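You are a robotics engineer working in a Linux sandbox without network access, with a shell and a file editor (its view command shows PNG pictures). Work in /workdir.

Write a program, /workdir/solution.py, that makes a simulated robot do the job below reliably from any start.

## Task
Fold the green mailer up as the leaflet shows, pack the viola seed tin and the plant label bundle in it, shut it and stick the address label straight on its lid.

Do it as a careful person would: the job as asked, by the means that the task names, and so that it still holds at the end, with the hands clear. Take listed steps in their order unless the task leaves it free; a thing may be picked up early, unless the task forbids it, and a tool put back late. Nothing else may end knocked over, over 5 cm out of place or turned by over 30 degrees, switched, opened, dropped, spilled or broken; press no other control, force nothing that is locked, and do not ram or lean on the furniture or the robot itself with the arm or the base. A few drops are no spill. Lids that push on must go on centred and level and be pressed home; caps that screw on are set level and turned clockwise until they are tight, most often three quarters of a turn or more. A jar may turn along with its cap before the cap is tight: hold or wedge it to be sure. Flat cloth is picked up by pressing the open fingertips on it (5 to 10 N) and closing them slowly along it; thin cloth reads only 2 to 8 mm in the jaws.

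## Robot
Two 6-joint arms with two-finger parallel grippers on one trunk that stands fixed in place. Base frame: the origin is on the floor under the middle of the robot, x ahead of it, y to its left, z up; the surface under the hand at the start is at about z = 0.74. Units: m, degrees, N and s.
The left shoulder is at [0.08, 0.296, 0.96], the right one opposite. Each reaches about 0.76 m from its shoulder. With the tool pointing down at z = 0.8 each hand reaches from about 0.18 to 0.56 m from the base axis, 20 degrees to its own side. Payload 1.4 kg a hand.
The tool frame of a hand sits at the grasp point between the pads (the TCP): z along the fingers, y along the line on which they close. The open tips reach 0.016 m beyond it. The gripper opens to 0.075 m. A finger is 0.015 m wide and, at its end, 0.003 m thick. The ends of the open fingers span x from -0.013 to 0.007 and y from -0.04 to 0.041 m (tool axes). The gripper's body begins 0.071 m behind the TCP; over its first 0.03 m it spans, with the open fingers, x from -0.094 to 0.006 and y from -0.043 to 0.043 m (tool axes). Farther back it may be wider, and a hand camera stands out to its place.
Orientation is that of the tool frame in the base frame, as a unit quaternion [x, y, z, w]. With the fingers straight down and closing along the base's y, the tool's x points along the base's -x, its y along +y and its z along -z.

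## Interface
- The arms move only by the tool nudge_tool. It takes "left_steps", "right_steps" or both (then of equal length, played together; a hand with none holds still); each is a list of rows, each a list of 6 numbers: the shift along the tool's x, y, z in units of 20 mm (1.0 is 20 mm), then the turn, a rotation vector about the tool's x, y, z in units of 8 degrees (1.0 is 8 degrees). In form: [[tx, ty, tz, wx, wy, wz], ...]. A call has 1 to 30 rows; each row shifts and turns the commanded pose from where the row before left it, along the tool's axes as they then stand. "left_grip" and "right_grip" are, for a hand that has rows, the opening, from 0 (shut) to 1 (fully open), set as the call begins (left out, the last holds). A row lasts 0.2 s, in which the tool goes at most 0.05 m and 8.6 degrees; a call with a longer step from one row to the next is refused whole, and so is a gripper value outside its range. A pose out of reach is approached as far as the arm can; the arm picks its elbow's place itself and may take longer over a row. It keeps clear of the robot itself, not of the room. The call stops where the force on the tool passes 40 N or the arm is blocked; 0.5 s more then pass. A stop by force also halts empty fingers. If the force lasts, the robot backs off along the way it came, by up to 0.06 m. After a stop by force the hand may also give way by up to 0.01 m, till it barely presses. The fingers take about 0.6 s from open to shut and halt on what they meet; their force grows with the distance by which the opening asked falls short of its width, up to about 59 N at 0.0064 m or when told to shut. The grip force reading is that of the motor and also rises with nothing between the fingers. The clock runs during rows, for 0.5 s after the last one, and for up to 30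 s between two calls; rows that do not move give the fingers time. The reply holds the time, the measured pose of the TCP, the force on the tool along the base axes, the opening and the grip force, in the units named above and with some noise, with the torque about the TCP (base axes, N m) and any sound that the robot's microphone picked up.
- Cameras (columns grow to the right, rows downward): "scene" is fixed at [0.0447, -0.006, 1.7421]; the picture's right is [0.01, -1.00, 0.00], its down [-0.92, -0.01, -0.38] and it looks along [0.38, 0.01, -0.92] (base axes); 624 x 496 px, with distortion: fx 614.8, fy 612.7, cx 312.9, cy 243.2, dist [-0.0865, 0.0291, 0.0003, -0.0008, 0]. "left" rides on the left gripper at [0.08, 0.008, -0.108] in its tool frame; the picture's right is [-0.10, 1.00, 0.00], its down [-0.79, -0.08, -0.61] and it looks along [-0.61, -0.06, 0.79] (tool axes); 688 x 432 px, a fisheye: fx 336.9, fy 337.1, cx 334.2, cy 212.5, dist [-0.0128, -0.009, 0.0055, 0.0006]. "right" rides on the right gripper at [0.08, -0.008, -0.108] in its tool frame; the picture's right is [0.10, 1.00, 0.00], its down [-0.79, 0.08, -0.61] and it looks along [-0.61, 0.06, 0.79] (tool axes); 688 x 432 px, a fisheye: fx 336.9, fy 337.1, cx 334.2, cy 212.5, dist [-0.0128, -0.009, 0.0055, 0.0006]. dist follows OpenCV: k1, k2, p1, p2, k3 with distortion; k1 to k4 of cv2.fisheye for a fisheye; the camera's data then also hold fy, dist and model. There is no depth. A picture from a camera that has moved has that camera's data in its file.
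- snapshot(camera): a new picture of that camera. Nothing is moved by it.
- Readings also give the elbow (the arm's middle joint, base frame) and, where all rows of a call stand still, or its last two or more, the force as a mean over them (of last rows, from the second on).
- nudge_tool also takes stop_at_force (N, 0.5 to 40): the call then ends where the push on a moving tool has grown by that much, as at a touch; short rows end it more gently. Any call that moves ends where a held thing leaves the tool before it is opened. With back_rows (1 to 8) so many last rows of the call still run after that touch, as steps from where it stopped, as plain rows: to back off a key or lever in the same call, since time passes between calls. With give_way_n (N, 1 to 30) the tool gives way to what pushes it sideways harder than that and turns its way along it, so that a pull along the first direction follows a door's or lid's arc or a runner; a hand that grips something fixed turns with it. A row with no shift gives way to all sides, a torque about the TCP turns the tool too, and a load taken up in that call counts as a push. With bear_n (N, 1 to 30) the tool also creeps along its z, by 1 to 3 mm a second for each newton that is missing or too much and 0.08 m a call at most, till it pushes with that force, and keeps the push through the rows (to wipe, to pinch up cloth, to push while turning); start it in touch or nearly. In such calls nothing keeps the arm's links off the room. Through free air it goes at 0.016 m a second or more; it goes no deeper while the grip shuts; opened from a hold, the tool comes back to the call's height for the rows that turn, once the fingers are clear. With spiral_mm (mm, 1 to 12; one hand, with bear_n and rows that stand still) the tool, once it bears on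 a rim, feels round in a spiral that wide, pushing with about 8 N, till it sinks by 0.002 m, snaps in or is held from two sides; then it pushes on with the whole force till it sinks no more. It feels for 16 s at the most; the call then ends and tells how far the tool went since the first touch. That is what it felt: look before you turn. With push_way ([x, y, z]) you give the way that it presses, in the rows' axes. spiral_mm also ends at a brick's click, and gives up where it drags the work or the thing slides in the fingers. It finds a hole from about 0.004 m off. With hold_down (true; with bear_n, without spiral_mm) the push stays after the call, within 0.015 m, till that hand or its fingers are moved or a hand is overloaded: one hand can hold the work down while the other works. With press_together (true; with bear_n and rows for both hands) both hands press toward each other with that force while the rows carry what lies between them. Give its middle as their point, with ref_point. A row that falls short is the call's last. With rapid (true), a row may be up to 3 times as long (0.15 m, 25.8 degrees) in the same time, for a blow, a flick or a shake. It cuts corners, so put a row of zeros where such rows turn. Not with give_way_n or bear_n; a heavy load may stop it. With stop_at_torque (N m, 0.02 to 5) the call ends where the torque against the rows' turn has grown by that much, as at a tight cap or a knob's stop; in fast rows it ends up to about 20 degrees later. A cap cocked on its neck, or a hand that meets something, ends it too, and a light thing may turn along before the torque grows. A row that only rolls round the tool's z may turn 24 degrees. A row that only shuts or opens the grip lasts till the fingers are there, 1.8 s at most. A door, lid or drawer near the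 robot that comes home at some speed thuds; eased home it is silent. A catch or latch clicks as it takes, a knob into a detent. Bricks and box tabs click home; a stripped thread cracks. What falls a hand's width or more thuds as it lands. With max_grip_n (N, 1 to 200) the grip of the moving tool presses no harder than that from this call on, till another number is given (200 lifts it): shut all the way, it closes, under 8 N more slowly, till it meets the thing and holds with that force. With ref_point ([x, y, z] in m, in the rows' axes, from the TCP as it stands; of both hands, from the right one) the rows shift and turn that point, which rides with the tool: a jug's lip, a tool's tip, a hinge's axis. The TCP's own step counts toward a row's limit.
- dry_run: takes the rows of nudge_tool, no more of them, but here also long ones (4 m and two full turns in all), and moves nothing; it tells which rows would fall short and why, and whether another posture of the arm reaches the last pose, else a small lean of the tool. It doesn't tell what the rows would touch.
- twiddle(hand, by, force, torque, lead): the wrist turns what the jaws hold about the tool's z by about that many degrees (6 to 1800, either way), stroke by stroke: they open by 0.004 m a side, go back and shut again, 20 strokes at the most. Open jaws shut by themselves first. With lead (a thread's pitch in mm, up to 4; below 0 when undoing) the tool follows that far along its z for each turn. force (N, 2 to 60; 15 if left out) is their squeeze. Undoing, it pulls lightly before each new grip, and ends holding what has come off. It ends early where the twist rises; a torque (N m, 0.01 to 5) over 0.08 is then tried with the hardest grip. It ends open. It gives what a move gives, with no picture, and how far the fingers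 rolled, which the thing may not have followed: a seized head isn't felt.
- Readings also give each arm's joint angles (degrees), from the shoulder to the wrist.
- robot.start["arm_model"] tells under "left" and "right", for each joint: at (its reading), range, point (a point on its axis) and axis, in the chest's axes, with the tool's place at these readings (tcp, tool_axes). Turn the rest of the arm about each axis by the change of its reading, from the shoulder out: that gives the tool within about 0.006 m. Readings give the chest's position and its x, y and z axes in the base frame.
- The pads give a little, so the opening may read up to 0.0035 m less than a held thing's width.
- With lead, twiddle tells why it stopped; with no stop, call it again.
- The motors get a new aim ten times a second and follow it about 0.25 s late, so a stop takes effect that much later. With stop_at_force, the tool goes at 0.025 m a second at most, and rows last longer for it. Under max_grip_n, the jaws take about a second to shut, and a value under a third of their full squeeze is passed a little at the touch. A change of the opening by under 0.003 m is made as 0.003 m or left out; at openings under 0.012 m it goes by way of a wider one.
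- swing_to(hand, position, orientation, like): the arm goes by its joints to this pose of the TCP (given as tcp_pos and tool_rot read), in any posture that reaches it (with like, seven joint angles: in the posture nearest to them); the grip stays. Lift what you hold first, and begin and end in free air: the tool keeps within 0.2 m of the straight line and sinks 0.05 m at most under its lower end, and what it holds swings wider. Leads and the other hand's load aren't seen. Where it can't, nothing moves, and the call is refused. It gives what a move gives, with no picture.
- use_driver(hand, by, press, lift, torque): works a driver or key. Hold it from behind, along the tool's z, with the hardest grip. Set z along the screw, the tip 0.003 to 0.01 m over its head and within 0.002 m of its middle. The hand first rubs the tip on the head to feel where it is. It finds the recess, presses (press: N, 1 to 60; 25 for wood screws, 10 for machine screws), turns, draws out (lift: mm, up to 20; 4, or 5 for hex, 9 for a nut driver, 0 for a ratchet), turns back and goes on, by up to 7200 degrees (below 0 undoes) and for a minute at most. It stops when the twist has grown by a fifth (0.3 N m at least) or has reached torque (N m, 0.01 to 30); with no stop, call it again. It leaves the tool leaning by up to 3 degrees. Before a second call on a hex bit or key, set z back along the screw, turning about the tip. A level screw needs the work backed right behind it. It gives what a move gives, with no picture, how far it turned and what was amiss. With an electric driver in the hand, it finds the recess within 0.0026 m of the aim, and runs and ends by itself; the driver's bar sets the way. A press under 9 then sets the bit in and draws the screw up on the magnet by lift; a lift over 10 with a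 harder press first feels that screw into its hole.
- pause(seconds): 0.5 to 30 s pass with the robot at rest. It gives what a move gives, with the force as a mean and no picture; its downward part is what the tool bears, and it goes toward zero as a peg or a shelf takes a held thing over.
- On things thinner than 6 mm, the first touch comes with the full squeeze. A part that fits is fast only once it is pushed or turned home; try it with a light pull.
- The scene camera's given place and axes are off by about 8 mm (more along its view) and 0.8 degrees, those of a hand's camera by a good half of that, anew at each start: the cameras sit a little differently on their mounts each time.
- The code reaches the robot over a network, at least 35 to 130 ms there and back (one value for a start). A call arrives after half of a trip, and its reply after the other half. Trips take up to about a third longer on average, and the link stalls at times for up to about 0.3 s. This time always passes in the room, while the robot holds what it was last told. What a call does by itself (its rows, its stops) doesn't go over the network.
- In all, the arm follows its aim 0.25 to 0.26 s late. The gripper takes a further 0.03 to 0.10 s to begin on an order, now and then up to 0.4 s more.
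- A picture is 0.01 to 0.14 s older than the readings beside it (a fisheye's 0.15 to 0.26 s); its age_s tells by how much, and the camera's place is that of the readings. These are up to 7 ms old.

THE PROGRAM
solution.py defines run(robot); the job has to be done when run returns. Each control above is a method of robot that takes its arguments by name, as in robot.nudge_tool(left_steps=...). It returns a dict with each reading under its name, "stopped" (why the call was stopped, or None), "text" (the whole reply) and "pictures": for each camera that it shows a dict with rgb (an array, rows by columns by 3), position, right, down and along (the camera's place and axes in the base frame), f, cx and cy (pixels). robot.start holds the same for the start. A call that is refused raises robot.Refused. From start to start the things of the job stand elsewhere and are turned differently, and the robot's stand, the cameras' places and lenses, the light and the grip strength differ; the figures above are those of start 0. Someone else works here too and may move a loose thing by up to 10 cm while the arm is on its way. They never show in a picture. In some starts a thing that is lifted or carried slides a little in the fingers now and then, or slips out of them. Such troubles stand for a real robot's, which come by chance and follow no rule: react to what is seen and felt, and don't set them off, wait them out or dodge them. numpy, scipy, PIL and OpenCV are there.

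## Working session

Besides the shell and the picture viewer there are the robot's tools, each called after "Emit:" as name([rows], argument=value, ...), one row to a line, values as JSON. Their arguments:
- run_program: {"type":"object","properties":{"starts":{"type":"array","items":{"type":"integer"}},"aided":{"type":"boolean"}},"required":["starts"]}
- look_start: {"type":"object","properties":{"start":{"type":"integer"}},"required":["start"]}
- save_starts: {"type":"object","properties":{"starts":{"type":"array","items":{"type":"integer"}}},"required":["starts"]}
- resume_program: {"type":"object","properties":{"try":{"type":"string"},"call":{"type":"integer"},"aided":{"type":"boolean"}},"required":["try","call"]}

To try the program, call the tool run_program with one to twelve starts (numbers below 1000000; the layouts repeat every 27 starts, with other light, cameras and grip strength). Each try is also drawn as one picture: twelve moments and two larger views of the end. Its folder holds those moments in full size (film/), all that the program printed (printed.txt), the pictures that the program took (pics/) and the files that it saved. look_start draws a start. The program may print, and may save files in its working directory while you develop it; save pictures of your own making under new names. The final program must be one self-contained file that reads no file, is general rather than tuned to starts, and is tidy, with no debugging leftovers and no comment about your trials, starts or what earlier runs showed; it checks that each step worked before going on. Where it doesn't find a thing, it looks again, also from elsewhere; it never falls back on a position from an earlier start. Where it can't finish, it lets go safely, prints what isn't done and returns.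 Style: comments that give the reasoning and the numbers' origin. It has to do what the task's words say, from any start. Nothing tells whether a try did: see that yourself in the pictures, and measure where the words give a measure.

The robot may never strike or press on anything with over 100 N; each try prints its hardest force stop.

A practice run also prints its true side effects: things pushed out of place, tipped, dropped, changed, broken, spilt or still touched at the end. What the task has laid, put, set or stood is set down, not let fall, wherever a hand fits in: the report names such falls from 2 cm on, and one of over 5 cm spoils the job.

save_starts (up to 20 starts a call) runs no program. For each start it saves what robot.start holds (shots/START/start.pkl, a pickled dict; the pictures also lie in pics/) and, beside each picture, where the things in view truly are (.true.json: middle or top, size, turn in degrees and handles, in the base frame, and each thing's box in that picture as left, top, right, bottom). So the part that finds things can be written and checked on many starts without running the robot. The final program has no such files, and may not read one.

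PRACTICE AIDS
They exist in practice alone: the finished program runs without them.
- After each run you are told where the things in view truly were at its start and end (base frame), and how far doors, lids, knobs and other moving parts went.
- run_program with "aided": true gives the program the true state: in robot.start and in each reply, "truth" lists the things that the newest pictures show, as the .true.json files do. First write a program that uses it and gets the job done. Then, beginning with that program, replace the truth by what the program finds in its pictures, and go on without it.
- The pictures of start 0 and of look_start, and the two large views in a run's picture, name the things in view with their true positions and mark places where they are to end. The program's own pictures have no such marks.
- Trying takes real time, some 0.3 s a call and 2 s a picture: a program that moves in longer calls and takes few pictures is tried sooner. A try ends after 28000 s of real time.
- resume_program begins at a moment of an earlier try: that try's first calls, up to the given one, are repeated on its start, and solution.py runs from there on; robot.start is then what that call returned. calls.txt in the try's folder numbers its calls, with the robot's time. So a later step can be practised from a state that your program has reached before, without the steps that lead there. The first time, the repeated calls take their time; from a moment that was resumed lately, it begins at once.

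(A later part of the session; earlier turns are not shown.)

```bash
cd /workdir && cat src/1_base.py src/2_vision.py
```

```text
"""Fold the green mailer, pack it, shut it and label it.

Lengths are in mm, forces in N and angles in degrees; only joint angles are in radians.

The mailer's frame has its origin under the middle of the floor panel, u toward the lid,
v to the left and z up. Every motion is written once, for the left hand in that frame, and
is mirrored in v for the right hand.
"""
import re
from collections import namedtuple
from contextlib import suppress
from copy import copy

import cv2
import numpy as np
from scipy import ndimage
from scipy.optimize import least_squares
from scipy.spatial import KDTree
from scipy.spatial.transform import Rotation

X, Y, Z = np.eye(3)
MIRROR = np.diag([1.0, -1.0, 1.0])
DOWN = np.diag([-1.0, 1.0, -1.0])  # fingers down, closing along v, camera toward the robot
TABLE_Z = 740.0


class Trouble(Exception):
    """A step did not go as meant."""


# ---------------------------------------------------------------------------- geometry

def vec(*values):
    return np.array(values, float)


def norm(v):
    return np.linalg.norm(v, axis=-1)


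def unit(v):
    v = np.asarray(v, float)
    return v / (norm(v)[..., None] + 1e-12)


def rotation(rotvec):
    x, y, z = rotvec
    angle = np.sqrt(x * x + y * y + z * z) + 1e-12
    k = np.array([[0, -z, y], [z, 0, -x], [-y, x, 0]]) / angle
    return np.eye(3) + np.sin(angle) * k + (1 - np.cos(angle)) * k @ k


def rotvec_of(matrix):
    return Rotation.from_matrix(matrix).as_rotvec()


def about(axis, degrees):
    return rotation(axis * np.radians(degrees))


def flat_frame(x, y, yaw, z=TABLE_Z):
    """Origin and axes of something that lies level."""
    return vec(x, y, z), about(Z, yaw)


def grid(*ticks):
    return np.stack(np.meshgrid(*ticks, indexing='ij'), -1).reshape(-1, len(ticks)).astype(float)


def leaning(along_u, along_v, yaw=0):
    """Tool down, turned by yaw, its fingers then swung toward +u and +v by these angles."""
    return rotation(np.radians([along_v, -along_u, 0])) @ about(Z, yaw) @ DOWN


def pointing(fingers, closing):
    """Tool with its fingers along one direction, closing as nearly as can be along the other."""
    z = unit(fingers)
    y = unit(closing - z * (closing @ z))
    return np.stack([np.cross(y, z), y, z], 1)


# ---------------------------------------------------------------------------- the mailer

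THICKNESS = 2.8
FLOOR_U, FLOOR_V = 53.5, 93.3  # the creases round the floor
LID_U, TUCK_U = 114.2, 218.2  # where lid and tuck flap begin
EAR_V, WING_V = 90.0, 81.7  # where ears and lid wings begin
INNER_V, RIM_V = 161.2, 219.0  # where the inner side wall begins and ends

Panel = namedtuple('Panel', 'parent crease outward outline')


def build_panels():
    """The flat blank, as measured in rectified pictures. The right half's names end in _r."""
    def whole(*left):
        return list(left) + [(u, -v) for u, v in reversed(left)]

    panels = {
        'floor': Panel(None, None, None, whole((FLOOR_U, FLOOR_V), (-FLOOR_U, FLOOR_V))),
        'front': Panel('floor', -FLOOR_U * X, -X, whole((-FLOOR_U, EAR_V), (-113.5, EAR_V))),
        'back': Panel('floor', FLOOR_U * X, X, whole((LID_U, EAR_V), (FLOOR_U, EAR_V))),
        'lid': Panel('back', LID_U * X, X, whole((TUCK_U, WING_V), (LID_U, WING_V))),
        'tuck': Panel('lid', TUCK_U * X, X, whole((272.4, 58), (267, 72), (254, 77), (TUCK_U, 77))),
    }
    ear = [(56, EAR_V), (111.5, EAR_V), (110, 114), (95.5, 138), (56, 138)]
    sides = {
        'front_ear': ('front', EAR_V, [(-u, v) for u, v in reversed(ear)]),
        'back_ear': ('back', EAR_V, ear),
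        'wing': ('lid', WING_V, [(117, WING_V), (210.5, WING_V), (192.5, 133.7), (160, 133.7),
                                 (141.5, 120.5), (125, 103.5), (117.5, 90)]),
        'outer': ('floor', FLOOR_V, [(-54.7, FLOOR_V), (54.7, FLOOR_V), (54.7, 154.3), (-54.7, 154.3)]),
        'top': ('outer', 154.3, [(-50.3, 154.3), (50.3, 154.3), (50.3, INNER_V), (-50.3, INNER_V)]),
        'inner': ('top', INNER_V, [(-50.3, INNER_V), (50.3, INNER_V), (47.5, RIM_V), (-47.5, RIM_V)]),
    }
    for name, (parent, v, outline) in sides.items():
        panels[name] = Panel(parent, v * Y, Y, outline)
        panels[name + '_r'] = Panel(parent + '_r' if parent in sides else parent, -v * Y, -Y,
                                    [(a, -b) for a, b in reversed(outline)])
    return panels


PANELS = build_panels()
NAMES = list(PANELS)
CREASES = NAMES[1:]


def lineage(name):
    return [] if name is None else lineage(PANELS[name].parent) + [name]


def folded(name, angles):
    """The shift and turn that take a panel from the flat blank to its folded place."""
    panel = PANELS[name]
    if panel.parent is None:
        return np.zeros(3), np.eye(3)
    shift, turn = folded(panel.parent, angles)
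    hinge = panel.crease + THICKNESS / 2 * Z
    fold = about(vec(panel.outward[1], -panel.outward[0], 0), angles.get(name, 0))
    return shift + turn @ (hinge - fold @ hinge), turn @ fold


def spot(name, u, v, z=THICKNESS / 2, **angles):
    """Where the blank's point (u, v, z) of that panel is at these crease angles."""
    shift, turn = folded(name, angles)
    return shift + turn @ vec(u, v, z)


def facing(name, **angles):
    """The normal of the panel's inner face."""
    return folded(name, angles)[1][:, 2]


def filling(outline, spacing):
    """Evenly spread points inside an outline."""
    corners = np.array(outline, np.float32)
    ticks = [np.arange(low + spacing / 2, high, spacing) for low, high in zip(corners.min(0), corners.max(0))]
    inside = [p for p in grid(*ticks) if cv2.pointPolygonTest(corners, tuple(p), True) > 3]
    return np.array([[*p, THICKNESS / 2] for p in inside]).reshape(-1, 3)


class Mailer:
    """Where the mailer lies and how far each crease is folded."""

    # Every outline is padded to eight edges, so that all panels fit in one array.
    EDGES = np.array([[[(*p.outline[(i + k) % len(p.outline)], THICKNESS / 2) for k in (0, 1)]
                       for i in range(8)] for p in PANELS.values()])
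    DOTS = [filling(p.outline, 16) for p in PANELS.values()]
    CARRIES = {crease: np.array([crease in lineage(name) for name in NAMES]) for crease in CREASES}

    def __init__(self, pose, angles=None):
        self.pose = np.array(pose, float)  # x, y, yaw
        self.angles = {**dict.fromkeys(CREASES, 0.0), **(angles or {})}
        self.frame = origin, axes = flat_frame(*self.pose)
        places = [folded(name, self.angles) for name in NAMES]
        self.shifts = np.array([origin + axes @ shift for shift, _ in places])
        self.turns = np.array([axes @ turn for _, turn in places])
        self.edges = self.shifts[:, None, None] + np.einsum('pij,pekj->peki', self.turns, self.EDGES)

    def with_angles(self, **angles):
        return Mailer(self.pose, {**self.angles, **angles})

    def dots(self):
        return np.vstack([shift + dots @ turn.T for shift, turn, dots in zip(self.shifts, self.turns, self.DOTS)])

    def hinge(self, crease):
        i, panel = NAMES.index(crease), PANELS[crease]
        return (self.shifts[i] + self.turns[i] @ (panel.crease + THICKNESS / 2 * Z),
                self.turns[i] @ np.cross(panel.outward, Z))


# ---------------------------------------------------------------------------- pictures

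# Colours are divided by the table's, which takes out the light and the camera's cast. The card
# then reads as below, and anything grey, such as a hand, as a multiple of (1, 1.08, 1.26).
CARD_COLOUR = vec(0.39, 0.73, 0.60)
EXCESS_GREEN = vec(-0.69, 1, -0.31)  # gives zero on both table and grey, 0.275 on the card


def sample(image, pixels, outside=0.0):
    return ndimage.map_coordinates(image, [pixels[..., 1], pixels[..., 0]], order=1, cval=outside)


def ridges(image, steepness):
    """Edge points to a fraction of a pixel, with the direction in which the image rises."""
    slope = np.stack([cv2.Sobel(image, cv2.CV_32F, *d, scale=1 / 8) for d in ((1, 0), (0, 1))], -1)
    size = norm(slope)
    rows, columns = np.nonzero(size > steepness)
    pixels, uphill, here = np.c_[columns, rows].astype(float), unit(slope[rows, columns]), size[rows, columns]
    before, after = sample(size, pixels - uphill), sample(size, pixels + uphill)
    peak = (here >= before) & (here > after)
    shift = (before - after)[peak] / (before - 2 * here + after)[peak] / 2
    return pixels[peak] + shift[:, None] * uphill[peak], uphill[peak]


class Picture:
    """One picture with its camera's place; eye and axes are corrected by the calibration."""

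    def __init__(self, shot, table_colour=None):
        self.focal, self.middle = vec(shot['f'], shot.get('fy', shot['f'])), vec(shot['cx'], shot['cy'])
        self.fisheye = shot.get('model') == 'fisheye'
        self.lens = np.array(shot.get('dist', np.zeros(5)), float)
        self.eye = 1000 * np.array(shot['position'], float)
        self.axes = Rotation.from_matrix(np.array([shot['right'], shot['down'], shot['along']]).T).as_matrix()
        self.told = self.eye, self.axes
        rgb = cv2.GaussianBlur(shot['rgb'].astype(np.float32), (0, 0), 0.9)
        self.table_colour = self.guess_table_colour(rgb) if table_colour is None else table_colour
        self.rgb = (rgb / self.table_colour).astype(np.float32)
        red, green, blue = np.moveaxis(self.rgb, -1, 0)
        self.excess = (self.rgb @ EXCESS_GREEN).astype(np.float32)
        greenness, blueness = self.excess / (green + 0.08), (blue - red) / (blue + red + 0.05)
        self.card = greenness > 0.17  # half the card's
        self.table = (abs(greenness) < 0.07) & (abs(blueness) < 0.055) & (green > 0.35) & (green < 1.4)
        # Where the mailer surely is not. Pale things count only from a hand: from above they may be an arm.
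        self.behind = self.table | ((green > 1.3) & ~self.card & self.fisheye)
        self.background = cv2.erode(self.behind.astype(np.uint8), np.ones((5, 5), np.uint8))
        # The leaflet's green drawings are small patches of their own.
        labels, sizes = cv2.connectedComponentsWithStats(self.card.astype(np.uint8))[1:3]
        self.mailer = self.card & (sizes[labels, cv2.CC_STAT_AREA] > (1500 if self.fisheye else 700))
        self.outline = None

    @staticmethod
    def guess_table_colour(rgb):
        """The card is green under any cast. It suggests the table's colour, which is then sought nearby."""
        colours = rgb[::3, ::3].reshape(-1, 3) + 1
        card = colours[colours @ EXCESS_GREEN > 0.25 * colours[:, 1] + 3]
        if len(card) < 100:
            raise Trouble('no green card in view')
        guess = np.median(card, 0) / CARD_COLOUR
        for spread in (0.06, 0.04, 0.04):
            ratio = np.log(colours / guess)
            shade = ratio.mean(1)
            near = (abs(shade) < 0.3) & (norm(ratio - shade[:, None]) < spread)
            guess = np.median(colours[near], 0) if near.sum() > 100 else guess
        return guess

    def bend(self, flat):
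        """The lens: ideal image coordinates (angles, in a fisheye) to real ones."""
        r2, k = (flat ** 2).sum(-1, keepdims=True), self.lens
        if self.fisheye:
            return flat * (1 + r2 * (k[0] + r2 * (k[1] + r2 * (k[2] + r2 * k[3]))))
        skew = k[[3, 2]]
        return flat * (1 + r2 * (k[0] + r2 * (k[1] + r2 * k[4])) + 2 * (flat @ skew)[..., None]) + r2 * skew

    def pixels(self, points):
        seen = (points - self.eye) @ self.axes
        if self.fisheye:
            flat = unit(seen[..., :2]) * np.arctan2(norm(seen[..., :2]), seen[..., 2])[..., None]
        else:
            flat = seen[..., :2] / np.maximum(seen[..., 2:], 1)
        return self.bend(np.clip(flat, -1.6, 1.6)) * self.focal + self.middle

    def rays(self, pixels):
        """Unit rays in the camera's own axes."""
        flat = real = (pixels - self.middle) / self.focal
        for _ in range(8):
            flat = flat + real - self.bend(flat)
        if self.fisheye:
            angle = norm(flat)[..., None]
            return np.concatenate([unit(flat) * np.sin(angle), np.cos(angle)], -1)
        return unit(np.concatenate([flat, np.ones_like(flat[..., :1])], -1))

    def lookup(self, image, points):
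        """The image's values where these points show, and zero out of view."""
        column, row = np.moveaxis(np.rint(self.pixels(points)).astype(int), -1, 0)
        inside = (column >= 0) & (column < image.shape[1]) & (row >= 0) & (row < image.shape[0])
        values = image[row * inside, column * inside]
        values[~inside] = 0
        return values

    def card_edges(self, most=450):
        """Rays through the card's edges, the direction across each, and which of them are firm.

        Card against background is firm: it must be the mailer's outline. Card against card may be
        an edge or a shadow. Card against anything else may be a hand in front of it, and is left out.
        """
        if self.outline is None:
            card, behind = self.mailer.astype(np.float32), self.behind.astype(np.float32)
            pixels, inward = ridges(self.excess, 0.025)
            within, beyond = pixels + 2.5 * inward, pixels - 3.5 * inward
            firm = (sample(card, within) > 0.9) & (sample(behind, beyond) > 0.9) & (sample(behind, beyond - 2 * inward) > 0.5)
            folds, uphill = ridges(np.log(self.rgb[..., 1] + 0.25), 0.03)
            inner = (sample(card, folds + 4 * uphill) > 0.9) & (sample(card, folds - 4 * uphill) > 0.9)
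            groups = [np.c_[pixels, inward][firm], np.c_[folds, uphill][inner]]
            groups = [g[np.linspace(0, len(g) - 1, min(len(g), most)).astype(int)] for g in groups]
            found = np.vstack(groups)
            rays = self.rays(found[:, :2])
            along = self.rays(found[:, :2] + found[:, [3, 2]] * [-1, 1])
            self.outline = rays, unit(np.cross(rays, along)), np.arange(len(found)) < len(groups[0])
        return self.outline


Match = namedtuple('Match', 'gap normal ray depth panel firm')


def match_edges(mailer, picture, eye, axes):
    """Pair each edge point with an edge of the model; gap is how far it lies outside that edge.

    With the eye, an edge spans a plane, and a convex panel shows where a ray is inside all of its
    planes. That holds for any lens.
    """
    rays, across, firm = picture.card_edges()
    rays, across, each = rays @ axes.T, across @ axes.T, np.arange(len(rays))
    normals = mailer.turns[:, :, 2]
    ends = mailer.edges - eye
    height = (ends[:, 0, 0] * normals).sum(1)
    ends = ends - (np.sign(height)[:, None] * normals * THICKNESS / 2)[:, None, None]  # the face in view
    planes = unit(np.cross(ends[:, :, 0], ends[:, :, 1])) * -np.sign(height)[:, None, None]
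    beyond = np.einsum('ni,pei->npe', rays, planes, optimize=True)
    edge, outside = beyond.argmax(2), beyond.max(2)
    # Seen edge-on, the planes leave an endless sliver: a cone round the panel cuts it off.
    corners = unit(ends[:, :, 0])
    axis = unit(corners.sum(1))
    width = np.arccos(np.einsum('pei,pi->pe', corners, axis).min(1))
    outside = np.maximum(outside, np.arccos(np.clip(rays @ axis.T, -1, 1)) - width - 0.003)
    a, b = np.moveaxis(ends[np.arange(len(NAMES)), edge], 2, 0)
    normal = planes[np.arange(len(NAMES)), edge]
    depth = norm(np.cross(a, b)) / (norm(np.cross(rays[:, None], b - a)) + 1e-9)
    depth = np.minimum(depth, np.maximum(norm(a), norm(b)))
    gap = outside * depth
    cover = np.where(gap < -3, abs(height / (rays @ normals.T + 1e-9)), np.inf).min(1)
    hidden = depth > cover[:, None] + 6
    askew = abs(np.einsum('npi,ni->np', normal, across)) < 0.9
    loose = abs(gap) + 1000 * (hidden | askew)
    panel = np.where(firm, outside.argmin(1), loose.argmin(1))
    gap = np.where(firm | (loose[each, panel] < 1000), gap[each, panel], 1000)
    return Match(gap, normal[each, panel], rays, depth[each, panel], panel, firm)


def edge_noise(match, picture):
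    """Half a pixel from the picture and 0.7 mm from the model's outline."""
    return np.hypot(0.7, 0.5 * match.depth / picture.focal[0])


Fit = namedtuple('Fit', 'mailer cameras weight')


def fit_mailer(mailer, pictures, pose_doubt, angle_doubts, camera_doubt, reaches, firm_only=False):
    """Robust Gauss-Newton on the edges for the mailer's pose, some creases and a small shift and
    turn of each camera. The doubts are the priors' spreads; reaches say from how far an edge
    pulls in each round. weight is the inverse covariance of the unknowns, in that order.
    """
    creases = list(angle_doubts)
    first = 3 + len(creases)
    prior = 1 / np.r_[pose_doubt, list(angle_doubts.values()), np.tile(np.repeat(camera_doubt, 3), len(pictures))] ** 2
    change, start, degree = np.zeros(len(prior)), mailer, np.radians(1)
    for reach in reaches:
        weight, pull = np.diag(prior), prior * change
        cameras = change[first:].reshape(-1, 6)
        for i, (picture, camera) in enumerate(zip(pictures, cameras)):
            eye = picture.eye + camera[:3]
            m = match_edges(mailer, picture, eye, rotation(degree * camera[3:]) @ picture.axes)
            points = eye + m.ray * m.depth[:, None]
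            slope = np.zeros((len(points), len(prior)))
            slope[:, :2] = -m.normal[:, :2]
            slope[:, 2] = -degree * np.cross(points - mailer.frame[0], m.normal)[:, 2]
            for k, crease in enumerate(creases):
                hinge, axis = mailer.hinge(crease)
                slope[:, 3 + k] = -degree * (np.cross(points - hinge, m.normal) @ axis) * Mailer.CARRIES[crease][m.panel]
            slope[:, first + 6 * i:first + 6 * i + 6] = np.c_[m.normal, degree * np.cross(points - eye, m.normal)]
            noise = edge_noise(m, picture)
            scale = np.maximum(np.where(m.firm, reach, min(reach, 4)), 2 * noise)
            # Neighbouring points share their errors, so ten of them count as one.
            trust = np.where(m.firm, 0.1, 0 if firm_only else 0.04) / (1 + (m.gap / scale) ** 2) ** 2 / (scale / 2) ** 2
            weight += slope.T @ (slope * trust[:, None])
            pull += slope.T @ (trust * m.gap)
        change -= np.linalg.solve(weight, pull)
        mailer = Mailer(start.pose + change[:3],
                        {**start.angles, **{c: start.angles[c] + d for c, d in zip(creases, change[3:])}})
    return Fit(mailer, change[first:].reshape(-1, 6), weight)


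def search_pose(mailer, pictures, poses):
    """Of these poses, the one that puts most of the model on card and least of it on the table."""
    origin, axes = mailer.frame
    dots = (mailer.dots()[::3] - origin) @ axes
    scores = np.zeros(len(poses))
    for picture in pictures:
        votes = picture.card.astype(np.int8) - picture.table
        for yaw in np.unique(poses[:, 2]):
            these = poses[:, 2] == yaw
            points = (dots @ about(Z, yaw).T + TABLE_Z * Z) + (poses[these] * [1, 1, 0])[:, None]
            scores[these] += picture.lookup(votes, points).mean(1)
    return Mailer(poses[scores.argmax()], mailer.angles), scores.max()
```

```bash
cd /workdir && cat src/3_arm.py src/4_rig.py
```

```text
# ---------------------------------------------------------------------------- the arms

# From robot.start['arm_model']: a turret, three pitch joints, a swing out of the arm's plane
# and a roll. Counted as below, both arms are the same.
SHOULDER, UPPER_ARM, FOREARM, WRIST = 20.0, 264.0, 252.4, 73.9
ELBOW_KINK = np.radians(13.76)  # the elbow's reading when the arm is straight
WRIST_TO_TCP = vec(44, 0, 166.4)
JOINT_LOW = np.radians([-146, -86, 18, -86.5, -86.5, -116.5])
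JOINT_HIGH = np.radians([146, 116, 173, 86.5, 86.5, 116.5])
# Measured by pressing on the table and by reversing: the joints' stiffness (N mm a radian), how
# far weight pulls each past its aim and how far friction leaves it behind.
JOINT_STIFFNESS = 1000 * vec(64, 64, 64, 16, 10, 7.7)
JOINT_SAG = np.radians([0, 0.18, 0.22, -0.1, 0, 0])
JOINT_LAG = np.radians([0.23, 0.25, 0.57, 0.58, 0.45, 0.35])
SHOULDER_LAG = np.radians(0.0008)  # more per mm of lever of elbow, wrist and hand together

TIP = vec(-3, 0, 15.5)  # between the ends of the fingers, in tool axes
OPEN = 75.0
# The hand's bulk as balls, in tool axes with their radii: body, wrist and camera.
HAND_BALLS = np.array([[x, y, -93, 32] for x in (-70, -18) for y in (-20, 20)] + [[-44, 0, -155, 35], [88, 0, -118, 25]])
MOTOR_RADIUS = 30
FINGER_BALLS = [(-3, 1, 10, 7), (-17, 4, -24, 17)]  # y is counted from the pad
# The robot keeps a fatter hull than that off its own trunk. These balls fit where dry runs fall short.
GUARD_BALLS = np.array([[85, 0, -115, 33], [-53, 0, -50, 87], [-33, 0, 0, 63], [-47, 0, -169, 50]])


def linkage(q):
    """The TCP, the tool's axes, and a point and the axis of each joint, from the arm's base."""
    turret = rotation(Z * q[0])
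    upper, fore, wrist = (turret @ rotation(Y * a) for a in (q[1], q[1] + q[2] - ELBOW_KINK, q[1] + q[2] + q[3]))
    tool = wrist @ rotation(-X * q[4]) @ rotation(Z * q[5])
    points = np.cumsum([0 * X, SHOULDER * turret[:, 0], UPPER_ARM * upper[:, 2], FOREARM * fore[:, 2],
                        WRIST * wrist[:, 2], 0 * X], 0)
    axes = np.array([Z, turret[:, 1], turret[:, 1], turret[:, 1], -wrist[:, 0], tool[:, 2]])
    return points[-1] + tool @ WRIST_TO_TCP, tool, points, axes


def posture(tcp, tool):
    """The inverse of linkage with the elbow up, for one pose or many. Too far a pose gives an
    elbow angle below the straight arm's."""
    centre = tcp - tool @ WRIST_TO_TCP
    turret = np.arctan2(centre[..., 1], centre[..., 0])
    outward = np.stack([np.cos(turret), np.sin(turret), 0 * turret], -1)
    sideways = np.cross(Z, outward)
    x, y, z = np.moveaxis(tool, -1, 0)
    pitch = np.arctan2((z * outward).sum(-1), z[..., 2]) % (2 * np.pi)
    swing = np.arcsin(np.clip((z * sideways).sum(-1), -1, 1))
    swing_axis = -np.cos(pitch)[..., None] * outward + np.sin(pitch)[..., None] * Z
    roll = np.arctan2((y * swing_axis).sum(-1), -(x * swing_axis).sum(-1))
    out, up = norm(centre[..., :2]) - SHOULDER - WRIST * np.sin(pitch), centre[..., 2] - WRIST * np.cos(pitch)
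    cosine = (out ** 2 + up ** 2 - UPPER_ARM ** 2 - FOREARM ** 2) / (2 * UPPER_ARM * FOREARM)
    bend = np.arccos(np.clip(cosine, -1, 1))
    shoulder = np.arctan2(out, up) - np.arctan2(FOREARM * np.sin(bend), UPPER_ARM + FOREARM * np.cos(bend))
    elbow = bend + ELBOW_KINK
    return np.stack([turret, shoulder, elbow - 2 * np.maximum(cosine - 1, 0), pitch - shoulder - elbow, swing, roll], -1)


def leeway(q):
    """Degrees from the nearer end of each joint's range."""
    return np.degrees(np.minimum(q - JOINT_LOW, JOINT_HIGH - q))


def chest_guards(tcp, tool):
    return tcp + GUARD_BALLS[:, :3] @ tool.T


# A step of a path: the fingertips' place, the tool's axes, the force they are to exert and the
# number of rows. What is left out stays as it was.
To = namedtuple('To', 'point turn push rows', defaults=(None,) * 4)


class Arm:
    """One arm: its calibration, its readings, and the commands that get its fingertips to a place."""

    # Spreads of the calibration's unknowns, from the robot's description: six joint offsets,
    # then shift and turn of the arm's base and of the camera on its mount (mm and radians).
    DOUBT = np.repeat([0.05, 0.05, 5, 0.015, 4, 0.01], 3)

    def __init__(self, name, start):
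        self.name, self.suffix = name, '' if name == 'left' else '_r'
        self.mirror = np.eye(3) if name == 'left' else MIRROR
        joints = 1000 * (np.array(start['arm_model'][name]['point']) + start['chest position'])
        self.base = vec(*joints[0, :2], joints[1, 2])
        self.errors = np.zeros(18)
        self.read(start)
        tcp, tool = self.reading
        eye, axes = Picture(start['pictures'][name], np.ones(3)).told
        self.mount = tool.T @ (eye - tcp), tool.T @ axes
        self.resync()

    def own(self, name):
        """The panel of that name on this arm's side."""
        return name + self.suffix if name + self.suffix in PANELS else name

    def read(self, reply):
        self.reading = (1000 * np.array(reply[self.name + '_tcp_pos']),
                        Rotation.from_quat(reply[self.name + '_tool_rot']).as_matrix())
        self.q = posture(self.reading[0] - self.base, self.reading[1])
        self.gap, self.squeeze = 1000 * reply[self.name + '_finger_gap'], reply[self.name + '_grip_force']

    def resync(self, sent=None):
        """Aim at where the hand is. After a stop the robot's command is that pose too."""
        self.sent, self.aim_q, self.aim = sent or self.reading, self.q, self.true_pose(self.q)
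        self.push, self.heading = np.zeros(3), np.zeros(6)

    def told_pose(self, q):
        tcp, tool = linkage(q)[:2]
        return self.base + tcp, tool

    def true_pose(self, q, errors=None):
        errors = self.errors if errors is None else errors
        tcp, tool = linkage(q + errors[:6])[:2]
        tilt = rotation(errors[9:12])
        return self.base + errors[6:9] + tilt @ tcp, tilt @ tool

    def true_camera(self, q, errors=None):
        errors = self.errors if errors is None else errors
        tcp, tool = self.true_pose(q, errors)
        return tcp + tool @ (self.mount[0] + errors[12:15]), tool @ rotation(errors[15:]) @ self.mount[1]

    def motor(self, tcp, tool):
        """The middle of the motor that stands out from the wrist, away from the shoulder."""
        centre = tcp - tool @ WRIST_TO_TCP
        return centre + 70 * unit(np.cross(tool[..., 2], np.cross(Z, centre - self.base)))

    def balls(self, q):
        """The hand's balls in the room, then those of the wrist's motor and of the forearm."""
        tcp, tool = self.true_pose(q)
        forearm = self.base + np.linspace(*linkage(q + self.errors[:6])[2][2:4], 4)
        return (np.vstack([tcp + HAND_BALLS[:, :3] @ tool.T, self.motor(tcp, tool), forearm]),
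                np.r_[HAND_BALLS[:, 3], MOTOR_RADIUS, np.full(4, 36)])

    def chest_room(self, guards):
        """From the guard balls to the trunk's beam and to this arm's own column on it."""
        def corner(out, up):
            return np.hypot(np.maximum(out, 0), np.maximum(up, 0)) + np.minimum(np.maximum(out, up), 0)

        beam = corner(guards[..., 0] - 152, guards[..., 2] - 846)
        column = corner(norm(guards[..., :2] - self.base[:2]) - 42, guards[..., 2] - 988)
        return (np.minimum(beam, column) - GUARD_BALLS[:, 3]).min(-1)

    def joints_at(self, step, frame, tip=TIP):
        """The joints for a step of a path, whether or not they are within their range."""
        end, tool, _ = self.goal(step, frame, self.mirror @ tip)
        return self.joints_for(end - tool @ self.mirror @ tip, tool)

    def joints_of(self, picture):
        """The joints' readings at a picture, which follow from its camera's told place."""
        tool = picture.told[1] @ self.mount[1].T
        return posture(picture.told[0] - tool @ self.mount[0] - self.base, tool)

    def joints_for(self, tcp, tool):
        tilt = rotation(self.errors[9:12])
        return posture((tcp - self.base - self.errors[6:9]) @ tilt, tilt.T @ tool) - self.errors[:6]

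    def deflection(self, q, push, tip):
        """How far beyond q the soft joints must be asked to go for that push. A hand that trails
        its command by some 150 mm counts as blocked, so far out the push is cut short."""
        tcp, tool, points, axes = linkage(q + self.errors[:6])
        levers = np.cross(axes, tcp + tool @ tip - points)
        change = levers @ push / JOINT_STIFFNESS
        return change * 125 / max(125, norm(change @ levers))

    def solve(self, point, tool, tip, push):
        """Joints that put the tip on the point. At their ends and at the trunk the tool's attitude gives way."""
        def crowding(q):
            return max(0, 8 - self.chest_room(chest_guards(*self.told_pose(q + self.deflection(q, push, tip)))))

        def misses(q):
            tcp, turned = self.true_pose(q)
            return np.r_[tcp + turned @ tip - point, 10 * rotvec_of(turned @ tool.T), crowding(q) / 3]

        q = self.joints_for(point - tool @ tip, tool)
        if leeway(q).min() > 0 and not crowding(q):
            return q
        best = least_squares(misses, np.clip(q, JOINT_LOW + 0.01, JOINT_HIGH - 0.01), bounds=(JOINT_LOW, JOINT_HIGH),
                             ftol=1e-4)
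        if norm(best.fun[:3]) > 5:
            raise Trouble(f'the {self.name} hand cannot reach that far')
        return best.x

    def command(self, q, push, tip):
        """The pose to ask for so that the joints come to rest at q and exert that push."""
        self.heading = np.clip(self.heading + (q - self.aim_q) / np.radians(0.15), -1, 1)
        self.aim_q = q
        tcp, tool, points, _ = linkage(q)
        levers = norm(np.array([points[2], points[3], tcp - tool @ vec(44, 0, 100)])[:, :2] - points[1, :2]).sum()
        lag = JOINT_LAG + np.eye(6)[1] * SHOULDER_LAG * levers
        return self.told_pose(np.clip(q - JOINT_SAG + lag * self.heading + self.deflection(q, push, tip),
                                      JOINT_LOW - 0.015, JOINT_HIGH + 0.015))

    def goal(self, step, frame, tip):
        """The tip's place, the tool's axes and the push at the end of a step, in the base frame."""
        origin, axes = frame[0], frame[1] @ self.mirror
        return (self.aim[0] + self.aim[1] @ tip if step.point is None else origin + axes @ step.point,
                self.aim[1] if step.turn is None else axes @ step.turn @ self.mirror,
                self.push if step.push is None else axes @ (step.push * np.ones(3)))

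    def plan(self, steps, frame, tip, stride):
        """One command a row. The tip goes straight; the attitude goes the way of the joints."""
        tip, commands = self.mirror @ tip, []
        for step in steps:
            start, q0, push0 = self.aim[0] + self.aim[1] @ tip, self.aim_q, self.push
            end, tool, push = self.goal(step, frame, tip)
            q1 = self.solve(end, tool, tip, push)
            rows = step.rows or int(np.ceil(max(norm(end - start) / stride, np.degrees(abs(q1 - q0).max()) / 8,
                                                norm(rotvec_of(tool @ self.aim[1].T)) / np.radians(6.5),
                                                norm(push - push0) / 5, 1) - 1e-6))
            for t in np.arange(1, rows + 1) / rows:
                force = push0 + t * (push - push0)
                q = q1 if t == 1 else self.solve(start + t * (end - start), self.true_pose(q0 + t * (q1 - q0))[1], tip, force)
                commands.append(self.command(q, force, tip))
            self.aim, self.push = (end - tool @ tip, tool), push
        return commands

    def local(self, pose, frame, tip):
        axes = frame[1] @ self.mirror
        return (pose[0] + pose[1] @ self.mirror @ tip - frame[0]) @ axes, axes.T @ pose[1] @ self.mirror


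# ---------------------------------------------------------------------------- moving and looking

class Rig:
    """The two arms and three cameras, and what is known of the mailer."""

    def __init__(self, robot):
        self.robot = robot
        self.left, self.right = self.arms = Arm('left', robot.start), Arm('right', robot.start)
        self.scene_error = np.zeros(6)
        self.table_colours = {}
        self.mailer = None
        self.sounds = ''

    def call(self, control, **arguments):
        try:
            reply = getattr(self.robot, control)(**arguments)
        except self.robot.Refused as refusal:
            raise Trouble(f'{control} was refused: {refusal}') from refusal
        if 'left_tcp_pos' in reply:
            for arm in self.arms:
                arm.read(reply)
            self.sounds += ' '.join(re.findall('heard: (.*)', reply['text'])) + ' '
        return reply

    def other(self, arm):
        return self.right if arm is self.left else self.left

    def settle(self, arm):
        """Rows are relative, so the robot's command has to be known: this sets it to where the hand is."""
        arm.resync()
        self.call('swing_to', hand=arm.name, position=(arm.sent[0] / 1000).tolist(),
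                  orientation=Rotation.from_matrix(arm.sent[1]).as_quat().tolist())

    def move(self, paths, frame=None, tip=TIP, stride=20, gap=None, squeeze=200, still=0):
        """Play a path for one arm or for both, in the mailer's frame unless another is given."""
        plans = {arm: arm.plan(steps or [To()], frame or self.mailer.frame, tip, stride) for arm, steps in paths.items()}
        length = max(map(len, plans.values())) + still
        queue = [{arm: plan[min(i, len(plan) - 1)] for arm, plan in plans.items()} for i in range(length)]
        options = {} if gap is None else {arm.name + '_grip': gap / OPEN for arm in paths}
        # Lifting the limit on the squeeze while opening jerks what is held, so it is only set to close.
        if gap is not None and all(gap <= max(arm.gap, 0) for arm in paths):
            options['max_grip_n'] = squeeze
        stops = 0
        while queue:
            rows, sources, poses = self.rows_for(queue)
            reply = self.call('nudge_tool', **options, **{arm.name + '_steps': rows[arm] for arm in rows})
            if reply['stopped']:
                stops += 1
                row = self.after_stop(reply['stopped'], paths, stops)
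                # A stop takes the push out of both hands, so both are sent their commands again.
                queue = [{**{arm: arm.sent for arm in self.arms}, **entry} for entry in queue[sources[min(row, len(sources)) - 1]:]]
                for arm in self.arms:
                    arm.sent = arm.reading
            else:
                queue, options = queue[sources[self.rows_done(reply['text'], poses) - 1] + 1:], {}

    def after_stop(self, reason, moving, stops):
        """The row to go on from, if the stop was harmless: card that only shifted in the jaws, a single
        jolt to the hand that holds the mailer, or a hand that counts as blocked by what it is meant to push."""
        where = re.search(r'row (\d+) \((left|right) hand\): the (held|force|arm)', reason)
        if where:
            arm = getattr(self, where.group(2))
            harmless = {'held': arm.gap > 0.8 and stops < 5, 'force': arm not in moving and stops < 2,
                        'arm': arm.push.any() and stops < 2}
            if harmless[where.group(3)]:
                return int(where.group(1))
        for arm in self.arms:
            arm.resync()
        raise Trouble('a move ' + reason.split(';')[0])

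    def rows_done(self, text, poses):
        """A row that falls short ends the call, and the command stays where that row got to. With
        the soft joints' long way to a push, a little short only means a little less force."""
        shortfalls = re.findall(r'(left|right) hand out of reach.*?row (\d+).*?short by ([\d.]+) m', text)
        done = min([int(row) for _, row, _ in shortfalls] + [len(commands) - 1 for commands in poses.values()])
        for arm, commands in poses.items():
            short = sum(1000 * float(metres) for name, _, metres in shortfalls if name == arm.name)
            (tcp0, tool0), (tcp1, tool1) = commands[done - 1:done + 1]
            share = max(0, 1 - short / (norm(tcp1 - tcp0) + 1e-9))
            arm.sent = tcp0 + share * (tcp1 - tcp0), tool0 @ rotation(share * rotvec_of(tool0.T @ tool1))
        if any(float(metres) > 0.025 for _, _, metres in shortfalls):
            raise Trouble('a move fell short')
        return done

    @staticmethod
    def rows_for(queue):
        """As much of the queue as fits in one call: the rows, the entry that each comes from, and
        the commanded poses before and after each."""
        rows, sources, poses = {arm: [] for arm in queue[0]}, [], {arm: [arm.sent] for arm in queue[0]}
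        for i, entry in enumerate(queue):
            changes = {arm: (tcp - arm.sent[0], rotvec_of(arm.sent[1].T @ tool)) for arm, (tcp, tool) in entry.items()}
            # A row may go 50 mm and 8.6 degrees, and a call may have 30 rows.
            count = 1 + int(max(max(norm(shift) / 49, np.degrees(norm(turn)) / 8.5) for shift, turn in changes.values()))
            if len(sources) + count > 30:
                break
            for arm, (shift, turn) in changes.items():
                for _ in range(count):
                    tcp, tool = poses[arm][-1]
                    rows[arm].append((np.r_[shift @ tool / 20, np.degrees(turn) / 8] / count).tolist())
                    poses[arm].append((tcp + shift / count, tool @ rotation(turn / count)))
                arm.sent = entry[arm]
            sources += [i] * count
        return rows, sources, poses

    def go(self, arm, *steps, **options):
        self.move({arm: steps}, **options)

    def check(self, ok, complaint):
        if not ok:
            raise Trouble(complaint)

    def pinch(self, arm, squeeze, *steps, between=(1, 6.5), frame=None):
        """Shut the jaws, which takes a second under a limit. One layer of card reads 2 to 3.5 mm."""
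        self.go(arm, *steps, frame=frame, gap=0, squeeze=squeeze, still=2 if steps else 5)
        if arm.gap > between[1]:  # from wide open it takes longer
            self.wait(1)
        self.mark('pinched')
        self.check(between[0] < arm.gap < between[1], f'the {arm.name} jaws shut on {arm.gap:.1f} mm')

    def hold_still(self, arm, seconds):
        """Give the crease in these jaws time to set."""
        self.mark('top')
        self.check(arm.gap > 1, f'the card slipped from the {arm.name} jaws')
        self.wait(seconds)

    def wait(self, seconds):
        self.call('pause', seconds=seconds)

    def mark(self, tag):
        pass

    def at(self, arm, tip=TIP, frame=None):
        """Where the fingertips are, in the arm's own mirrored frame."""
        return arm.local(arm.true_pose(arm.q), frame or self.mailer.frame, tip)[0]

    def aimed_at(self, arm, tip=TIP, frame=None):
        return arm.local(arm.aim, frame or self.mailer.frame, tip)[0]

    def picture(self, camera, shot=None):
        picture = Picture(shot or self.call('snapshot', camera=camera)['pictures'][camera], self.table_colours.get(camera))
        picture.arm = {arm.name: arm for arm in self.arms}.get(camera)
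        self.place_camera(picture)
        return picture

    def camera_of(self, picture, errors):
        if picture.arm:
            return picture.arm.true_camera(picture.arm.joints_of(picture), errors)
        return picture.told[0] + errors[:3], rotation(errors[3:]) @ picture.told[1]

    def place_camera(self, picture):
        picture.eye, picture.axes = self.camera_of(picture, picture.arm.errors if picture.arm else self.scene_error)

    # ------------------------------------------------------------------------ calibration

    def park(self, *arms):
        """Out to the side and above everything on the table."""
        self.move({arm: [To(vec(260, 340, 190), leaning(5, 0))] for arm in arms}, frame=flat_frame(0, 0, 0), stride=45)

    def find_blank(self):
        """From the scene camera, and once more with the arms out of its way if that is unclear."""
        for attempt in range(3):
            try:
                picture = self.picture('scene')
                poses = grid(np.arange(180, 580, 14), np.arange(-320, 321, 14), np.arange(-55, 56, 5))
                mailer, score = search_pose(Mailer((0, 0, 0)), [picture], poses)
                if score > 0.45:
                    self.mailer = fit_mailer(mailer, [picture], (20, 20, 8), {}, (0.1, 0.01), (20, 12, 8, 5, 3), True).mailer
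                    return picture
            except Trouble:
                pass
            self.move({arm: [To(vec(260 - 60 * attempt, 380 + 50 * attempt, 200), leaning(5, 10))] for arm in self.arms},
                      frame=flat_frame(0, 0, 0), stride=45)
        raise Trouble('the flat mailer was not found')

    def camera_slopes(self, arm, q):
        """How the hand camera's place depends on the calibration's unknowns, each scaled by its spread."""
        eye, axes = arm.true_camera(q)
        moved = [arm.true_camera(q, arm.errors + 0.01 * change) for change in np.diag(Arm.DOUBT)]
        return 100 * np.array([np.r_[e - eye, 250 * rotvec_of(a @ axes.T)] for e, a in moved]).T

    def calibration_postures(self, arm, lens, count=11):
        """Postures that see much of the blank's outline and together tell most about the arm."""
        rng, (origin, axes) = np.random.default_rng(0), self.mailer.frame
        corners = self.mailer.edges[:, :, 0].reshape(-1, 3)
        corners = corners[norm(corners - origin) > 120]
        candidates = []
        for _ in range(3000):
            tool = leaning(rng.uniform(-10, 45), rng.uniform(-50, 20), rng.uniform(-120, 120))
            tool = axes @ arm.mirror @ tool @ arm.mirror
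            q = arm.joints_for(origin + axes @ arm.mirror @ rng.uniform((-60, -30, 110), (130, 130, 170)), tool)
            if tool[2, 2] > -0.6 or leeway(q).min() < 11.5:
                continue
            lens.eye, lens.axes = arm.true_camera(q)
            pixels = lens.pixels(corners)
            # The hand fills the picture's lower part, and the chest plate reaches out to x = 110.
            seen = (abs(pixels[:, 0] - lens.middle[0]) < 290) & (pixels[:, 1] > 20) & (pixels[:, 1] < 300)
            if seen.mean() > 0.6 and min(lens.eye[0], arm.true_pose(q)[0][0] - 130 * tool[0, 2]) > 215 and len(candidates) < 120:
                candidates.append((q, self.camera_slopes(arm, q)))
        chosen, known = [], np.eye(18)
        while candidates and len(chosen) < count:
            q, slopes = candidates.pop(np.argmax([np.linalg.slogdet(known + s.T @ s)[1] for _, s in candidates]))
            known += slopes.T @ slopes
            chosen.append(q)
        route = [arm.q]
        while chosen:
            route.append(chosen.pop(np.argmin([abs(q - route[-1]).max() for q in chosen])))
        return route[1:]

    def sight(self, picture, doubt):
        """The camera's place in the blank's frame as this picture tells it, and its weights; or None."""
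        self.place_camera(picture)
        reaches = [r for r in (40, 30, 20, 14, 10, 7, 5, 3, 2, 2) if r <= 8 * doubt]
        fit = fit_mailer(self.mailer, [picture], (1e-3,) * 3, {}, (4 * doubt, doubt), reaches, True)
        eye, axes = picture.eye + fit.cameras[0, :3], rotation(np.radians(fit.cameras[0, 3:])) @ picture.axes
        match = match_edges(self.mailer, picture, eye, axes)
        fits = (abs(match.gap) < 2 * edge_noise(match, picture))[match.firm]
        if fits.sum() < 120 or fits.mean() < 0.7:
            return None
        # A hand rests about 0.6 mm and 0.15 degrees off any calibration.
        spread = np.linalg.inv(fit.weight[3:, 3:]) + np.diag(np.repeat([0.6, 0.15], 3) ** 2) * (picture.arm is not None)
        origin, turn = self.mailer.frame
        return picture, (eye - origin) @ turn, turn.T @ axes, np.linalg.cholesky(np.linalg.inv(spread)).T

    def adjust(self, sights):
        """The errors of both arms and of the scene camera, and the blank's pose, that fit all sights."""
        doubt = np.r_[Arm.DOUBT, Arm.DOUBT, np.repeat([10, 0.012], 3), 100, 100, 20]
        slots = {self.left: slice(0, 18), self.right: slice(18, 36), None: slice(36, 42)}
        centre = np.r_[np.zeros(42), self.mailer.pose]
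        unknowns = np.r_[self.left.errors, self.right.errors, self.scene_error, self.mailer.pose]

        def miss(sight, values):
            picture, eye, axes, weights = sight
            origin, turn = flat_frame(*values[42:])
            expected = self.camera_of(picture, values[slots[picture.arm]])
            return weights @ np.r_[expected[0] - origin - turn @ eye, np.degrees(rotvec_of(expected[1] @ (turn @ axes).T))]

        for round_ in range(3):
            weight, pull = np.eye(45), (unknowns - centre) / doubt
            for sight in sights:
                now, slope = miss(sight, unknowns), np.zeros((6, 45))
                for k in np.r_[slots[sight[0].arm], 42:45]:
                    slope[:, k] = 1000 * (miss(sight, unknowns + np.eye(45)[k] * doubt / 1000) - now)
                trust = 1 / (1 + now @ now / 30) if round_ else 1
                weight += trust * slope.T @ slope
                pull += trust * slope.T @ now
            unknowns -= doubt * np.linalg.solve(weight, pull)
        self.left.errors, self.right.errors, self.scene_error = (unknowns[s] for s in slots.values())
        self.mailer = Mailer(unknowns[42:])
        return np.array([norm(miss(sight, unknowns)) for sight in sights])

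    def calibrate(self):
        """The hands are some degrees and so a centimetre or two from where they read. The flat
        blank is a target of known shape: each hand looks at it from many postures."""
        for arm in self.arms:
            self.settle(arm)
        for _ in range(3):
            pictures = [self.find_blank()]
            self.table_colours['scene'] = pictures[0].table_colour
            self.park(*self.arms)
            pictures.append(self.picture('scene'))
            sights = list(filter(None, [self.sight(p, 5) for p in pictures]))
            for arm in self.arms:
                lens = Picture(self.robot.start['pictures'][arm.name], np.ones(3))
                for i, q in enumerate(self.calibration_postures(arm, lens)):
                    # By the joints' readings, so that the path does not change as the calibration grows.
                    arm.aim = arm.true_pose(arm.aim_q)
                    tcp, tool = arm.true_pose(q)
                    self.go(arm, To(arm.mirror @ tcp, arm.mirror @ tool @ arm.mirror), frame=flat_frame(0, 0, 0, 0),
                            tip=0 * TIP, stride=45, gap=OPEN, still=1)
                    pictures.append(self.picture(arm.name))
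                    sights += filter(None, [self.sight(pictures[-1], 5)])
                    if i in (0, 3):
                        self.adjust(sights)
                    if i % 4 == 1:  # the arm now hides another part of the table
                        pictures.append(self.picture('scene'))
                self.table_colours[arm.name] = np.median([p.table_colour for p in pictures if p.arm is arm], 0)
                arm.aim = arm.true_pose(arm.aim_q)
                self.park(arm)
                pictures.append(self.picture('scene'))
                self.adjust(sights)
            sights = list(filter(None, [self.sight(p, 1) for p in pictures]))
            misses = self.adjust(sights)
            for arm in self.arms:
                arm.aim = arm.true_pose(arm.aim_q)
            for picture in pictures:
                self.place_camera(picture)
            # Sights that disagree mean that the blank was moved meanwhile.
            agreeing = [sight[0].arm for sight, miss in zip(sights, misses) if miss < 7]
            if min(map(agreeing.count, self.arms)) >= 8 and agreeing.count(None) >= 3:
                return pictures
        raise Trouble('the arms could not be calibrated on the blank')
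```

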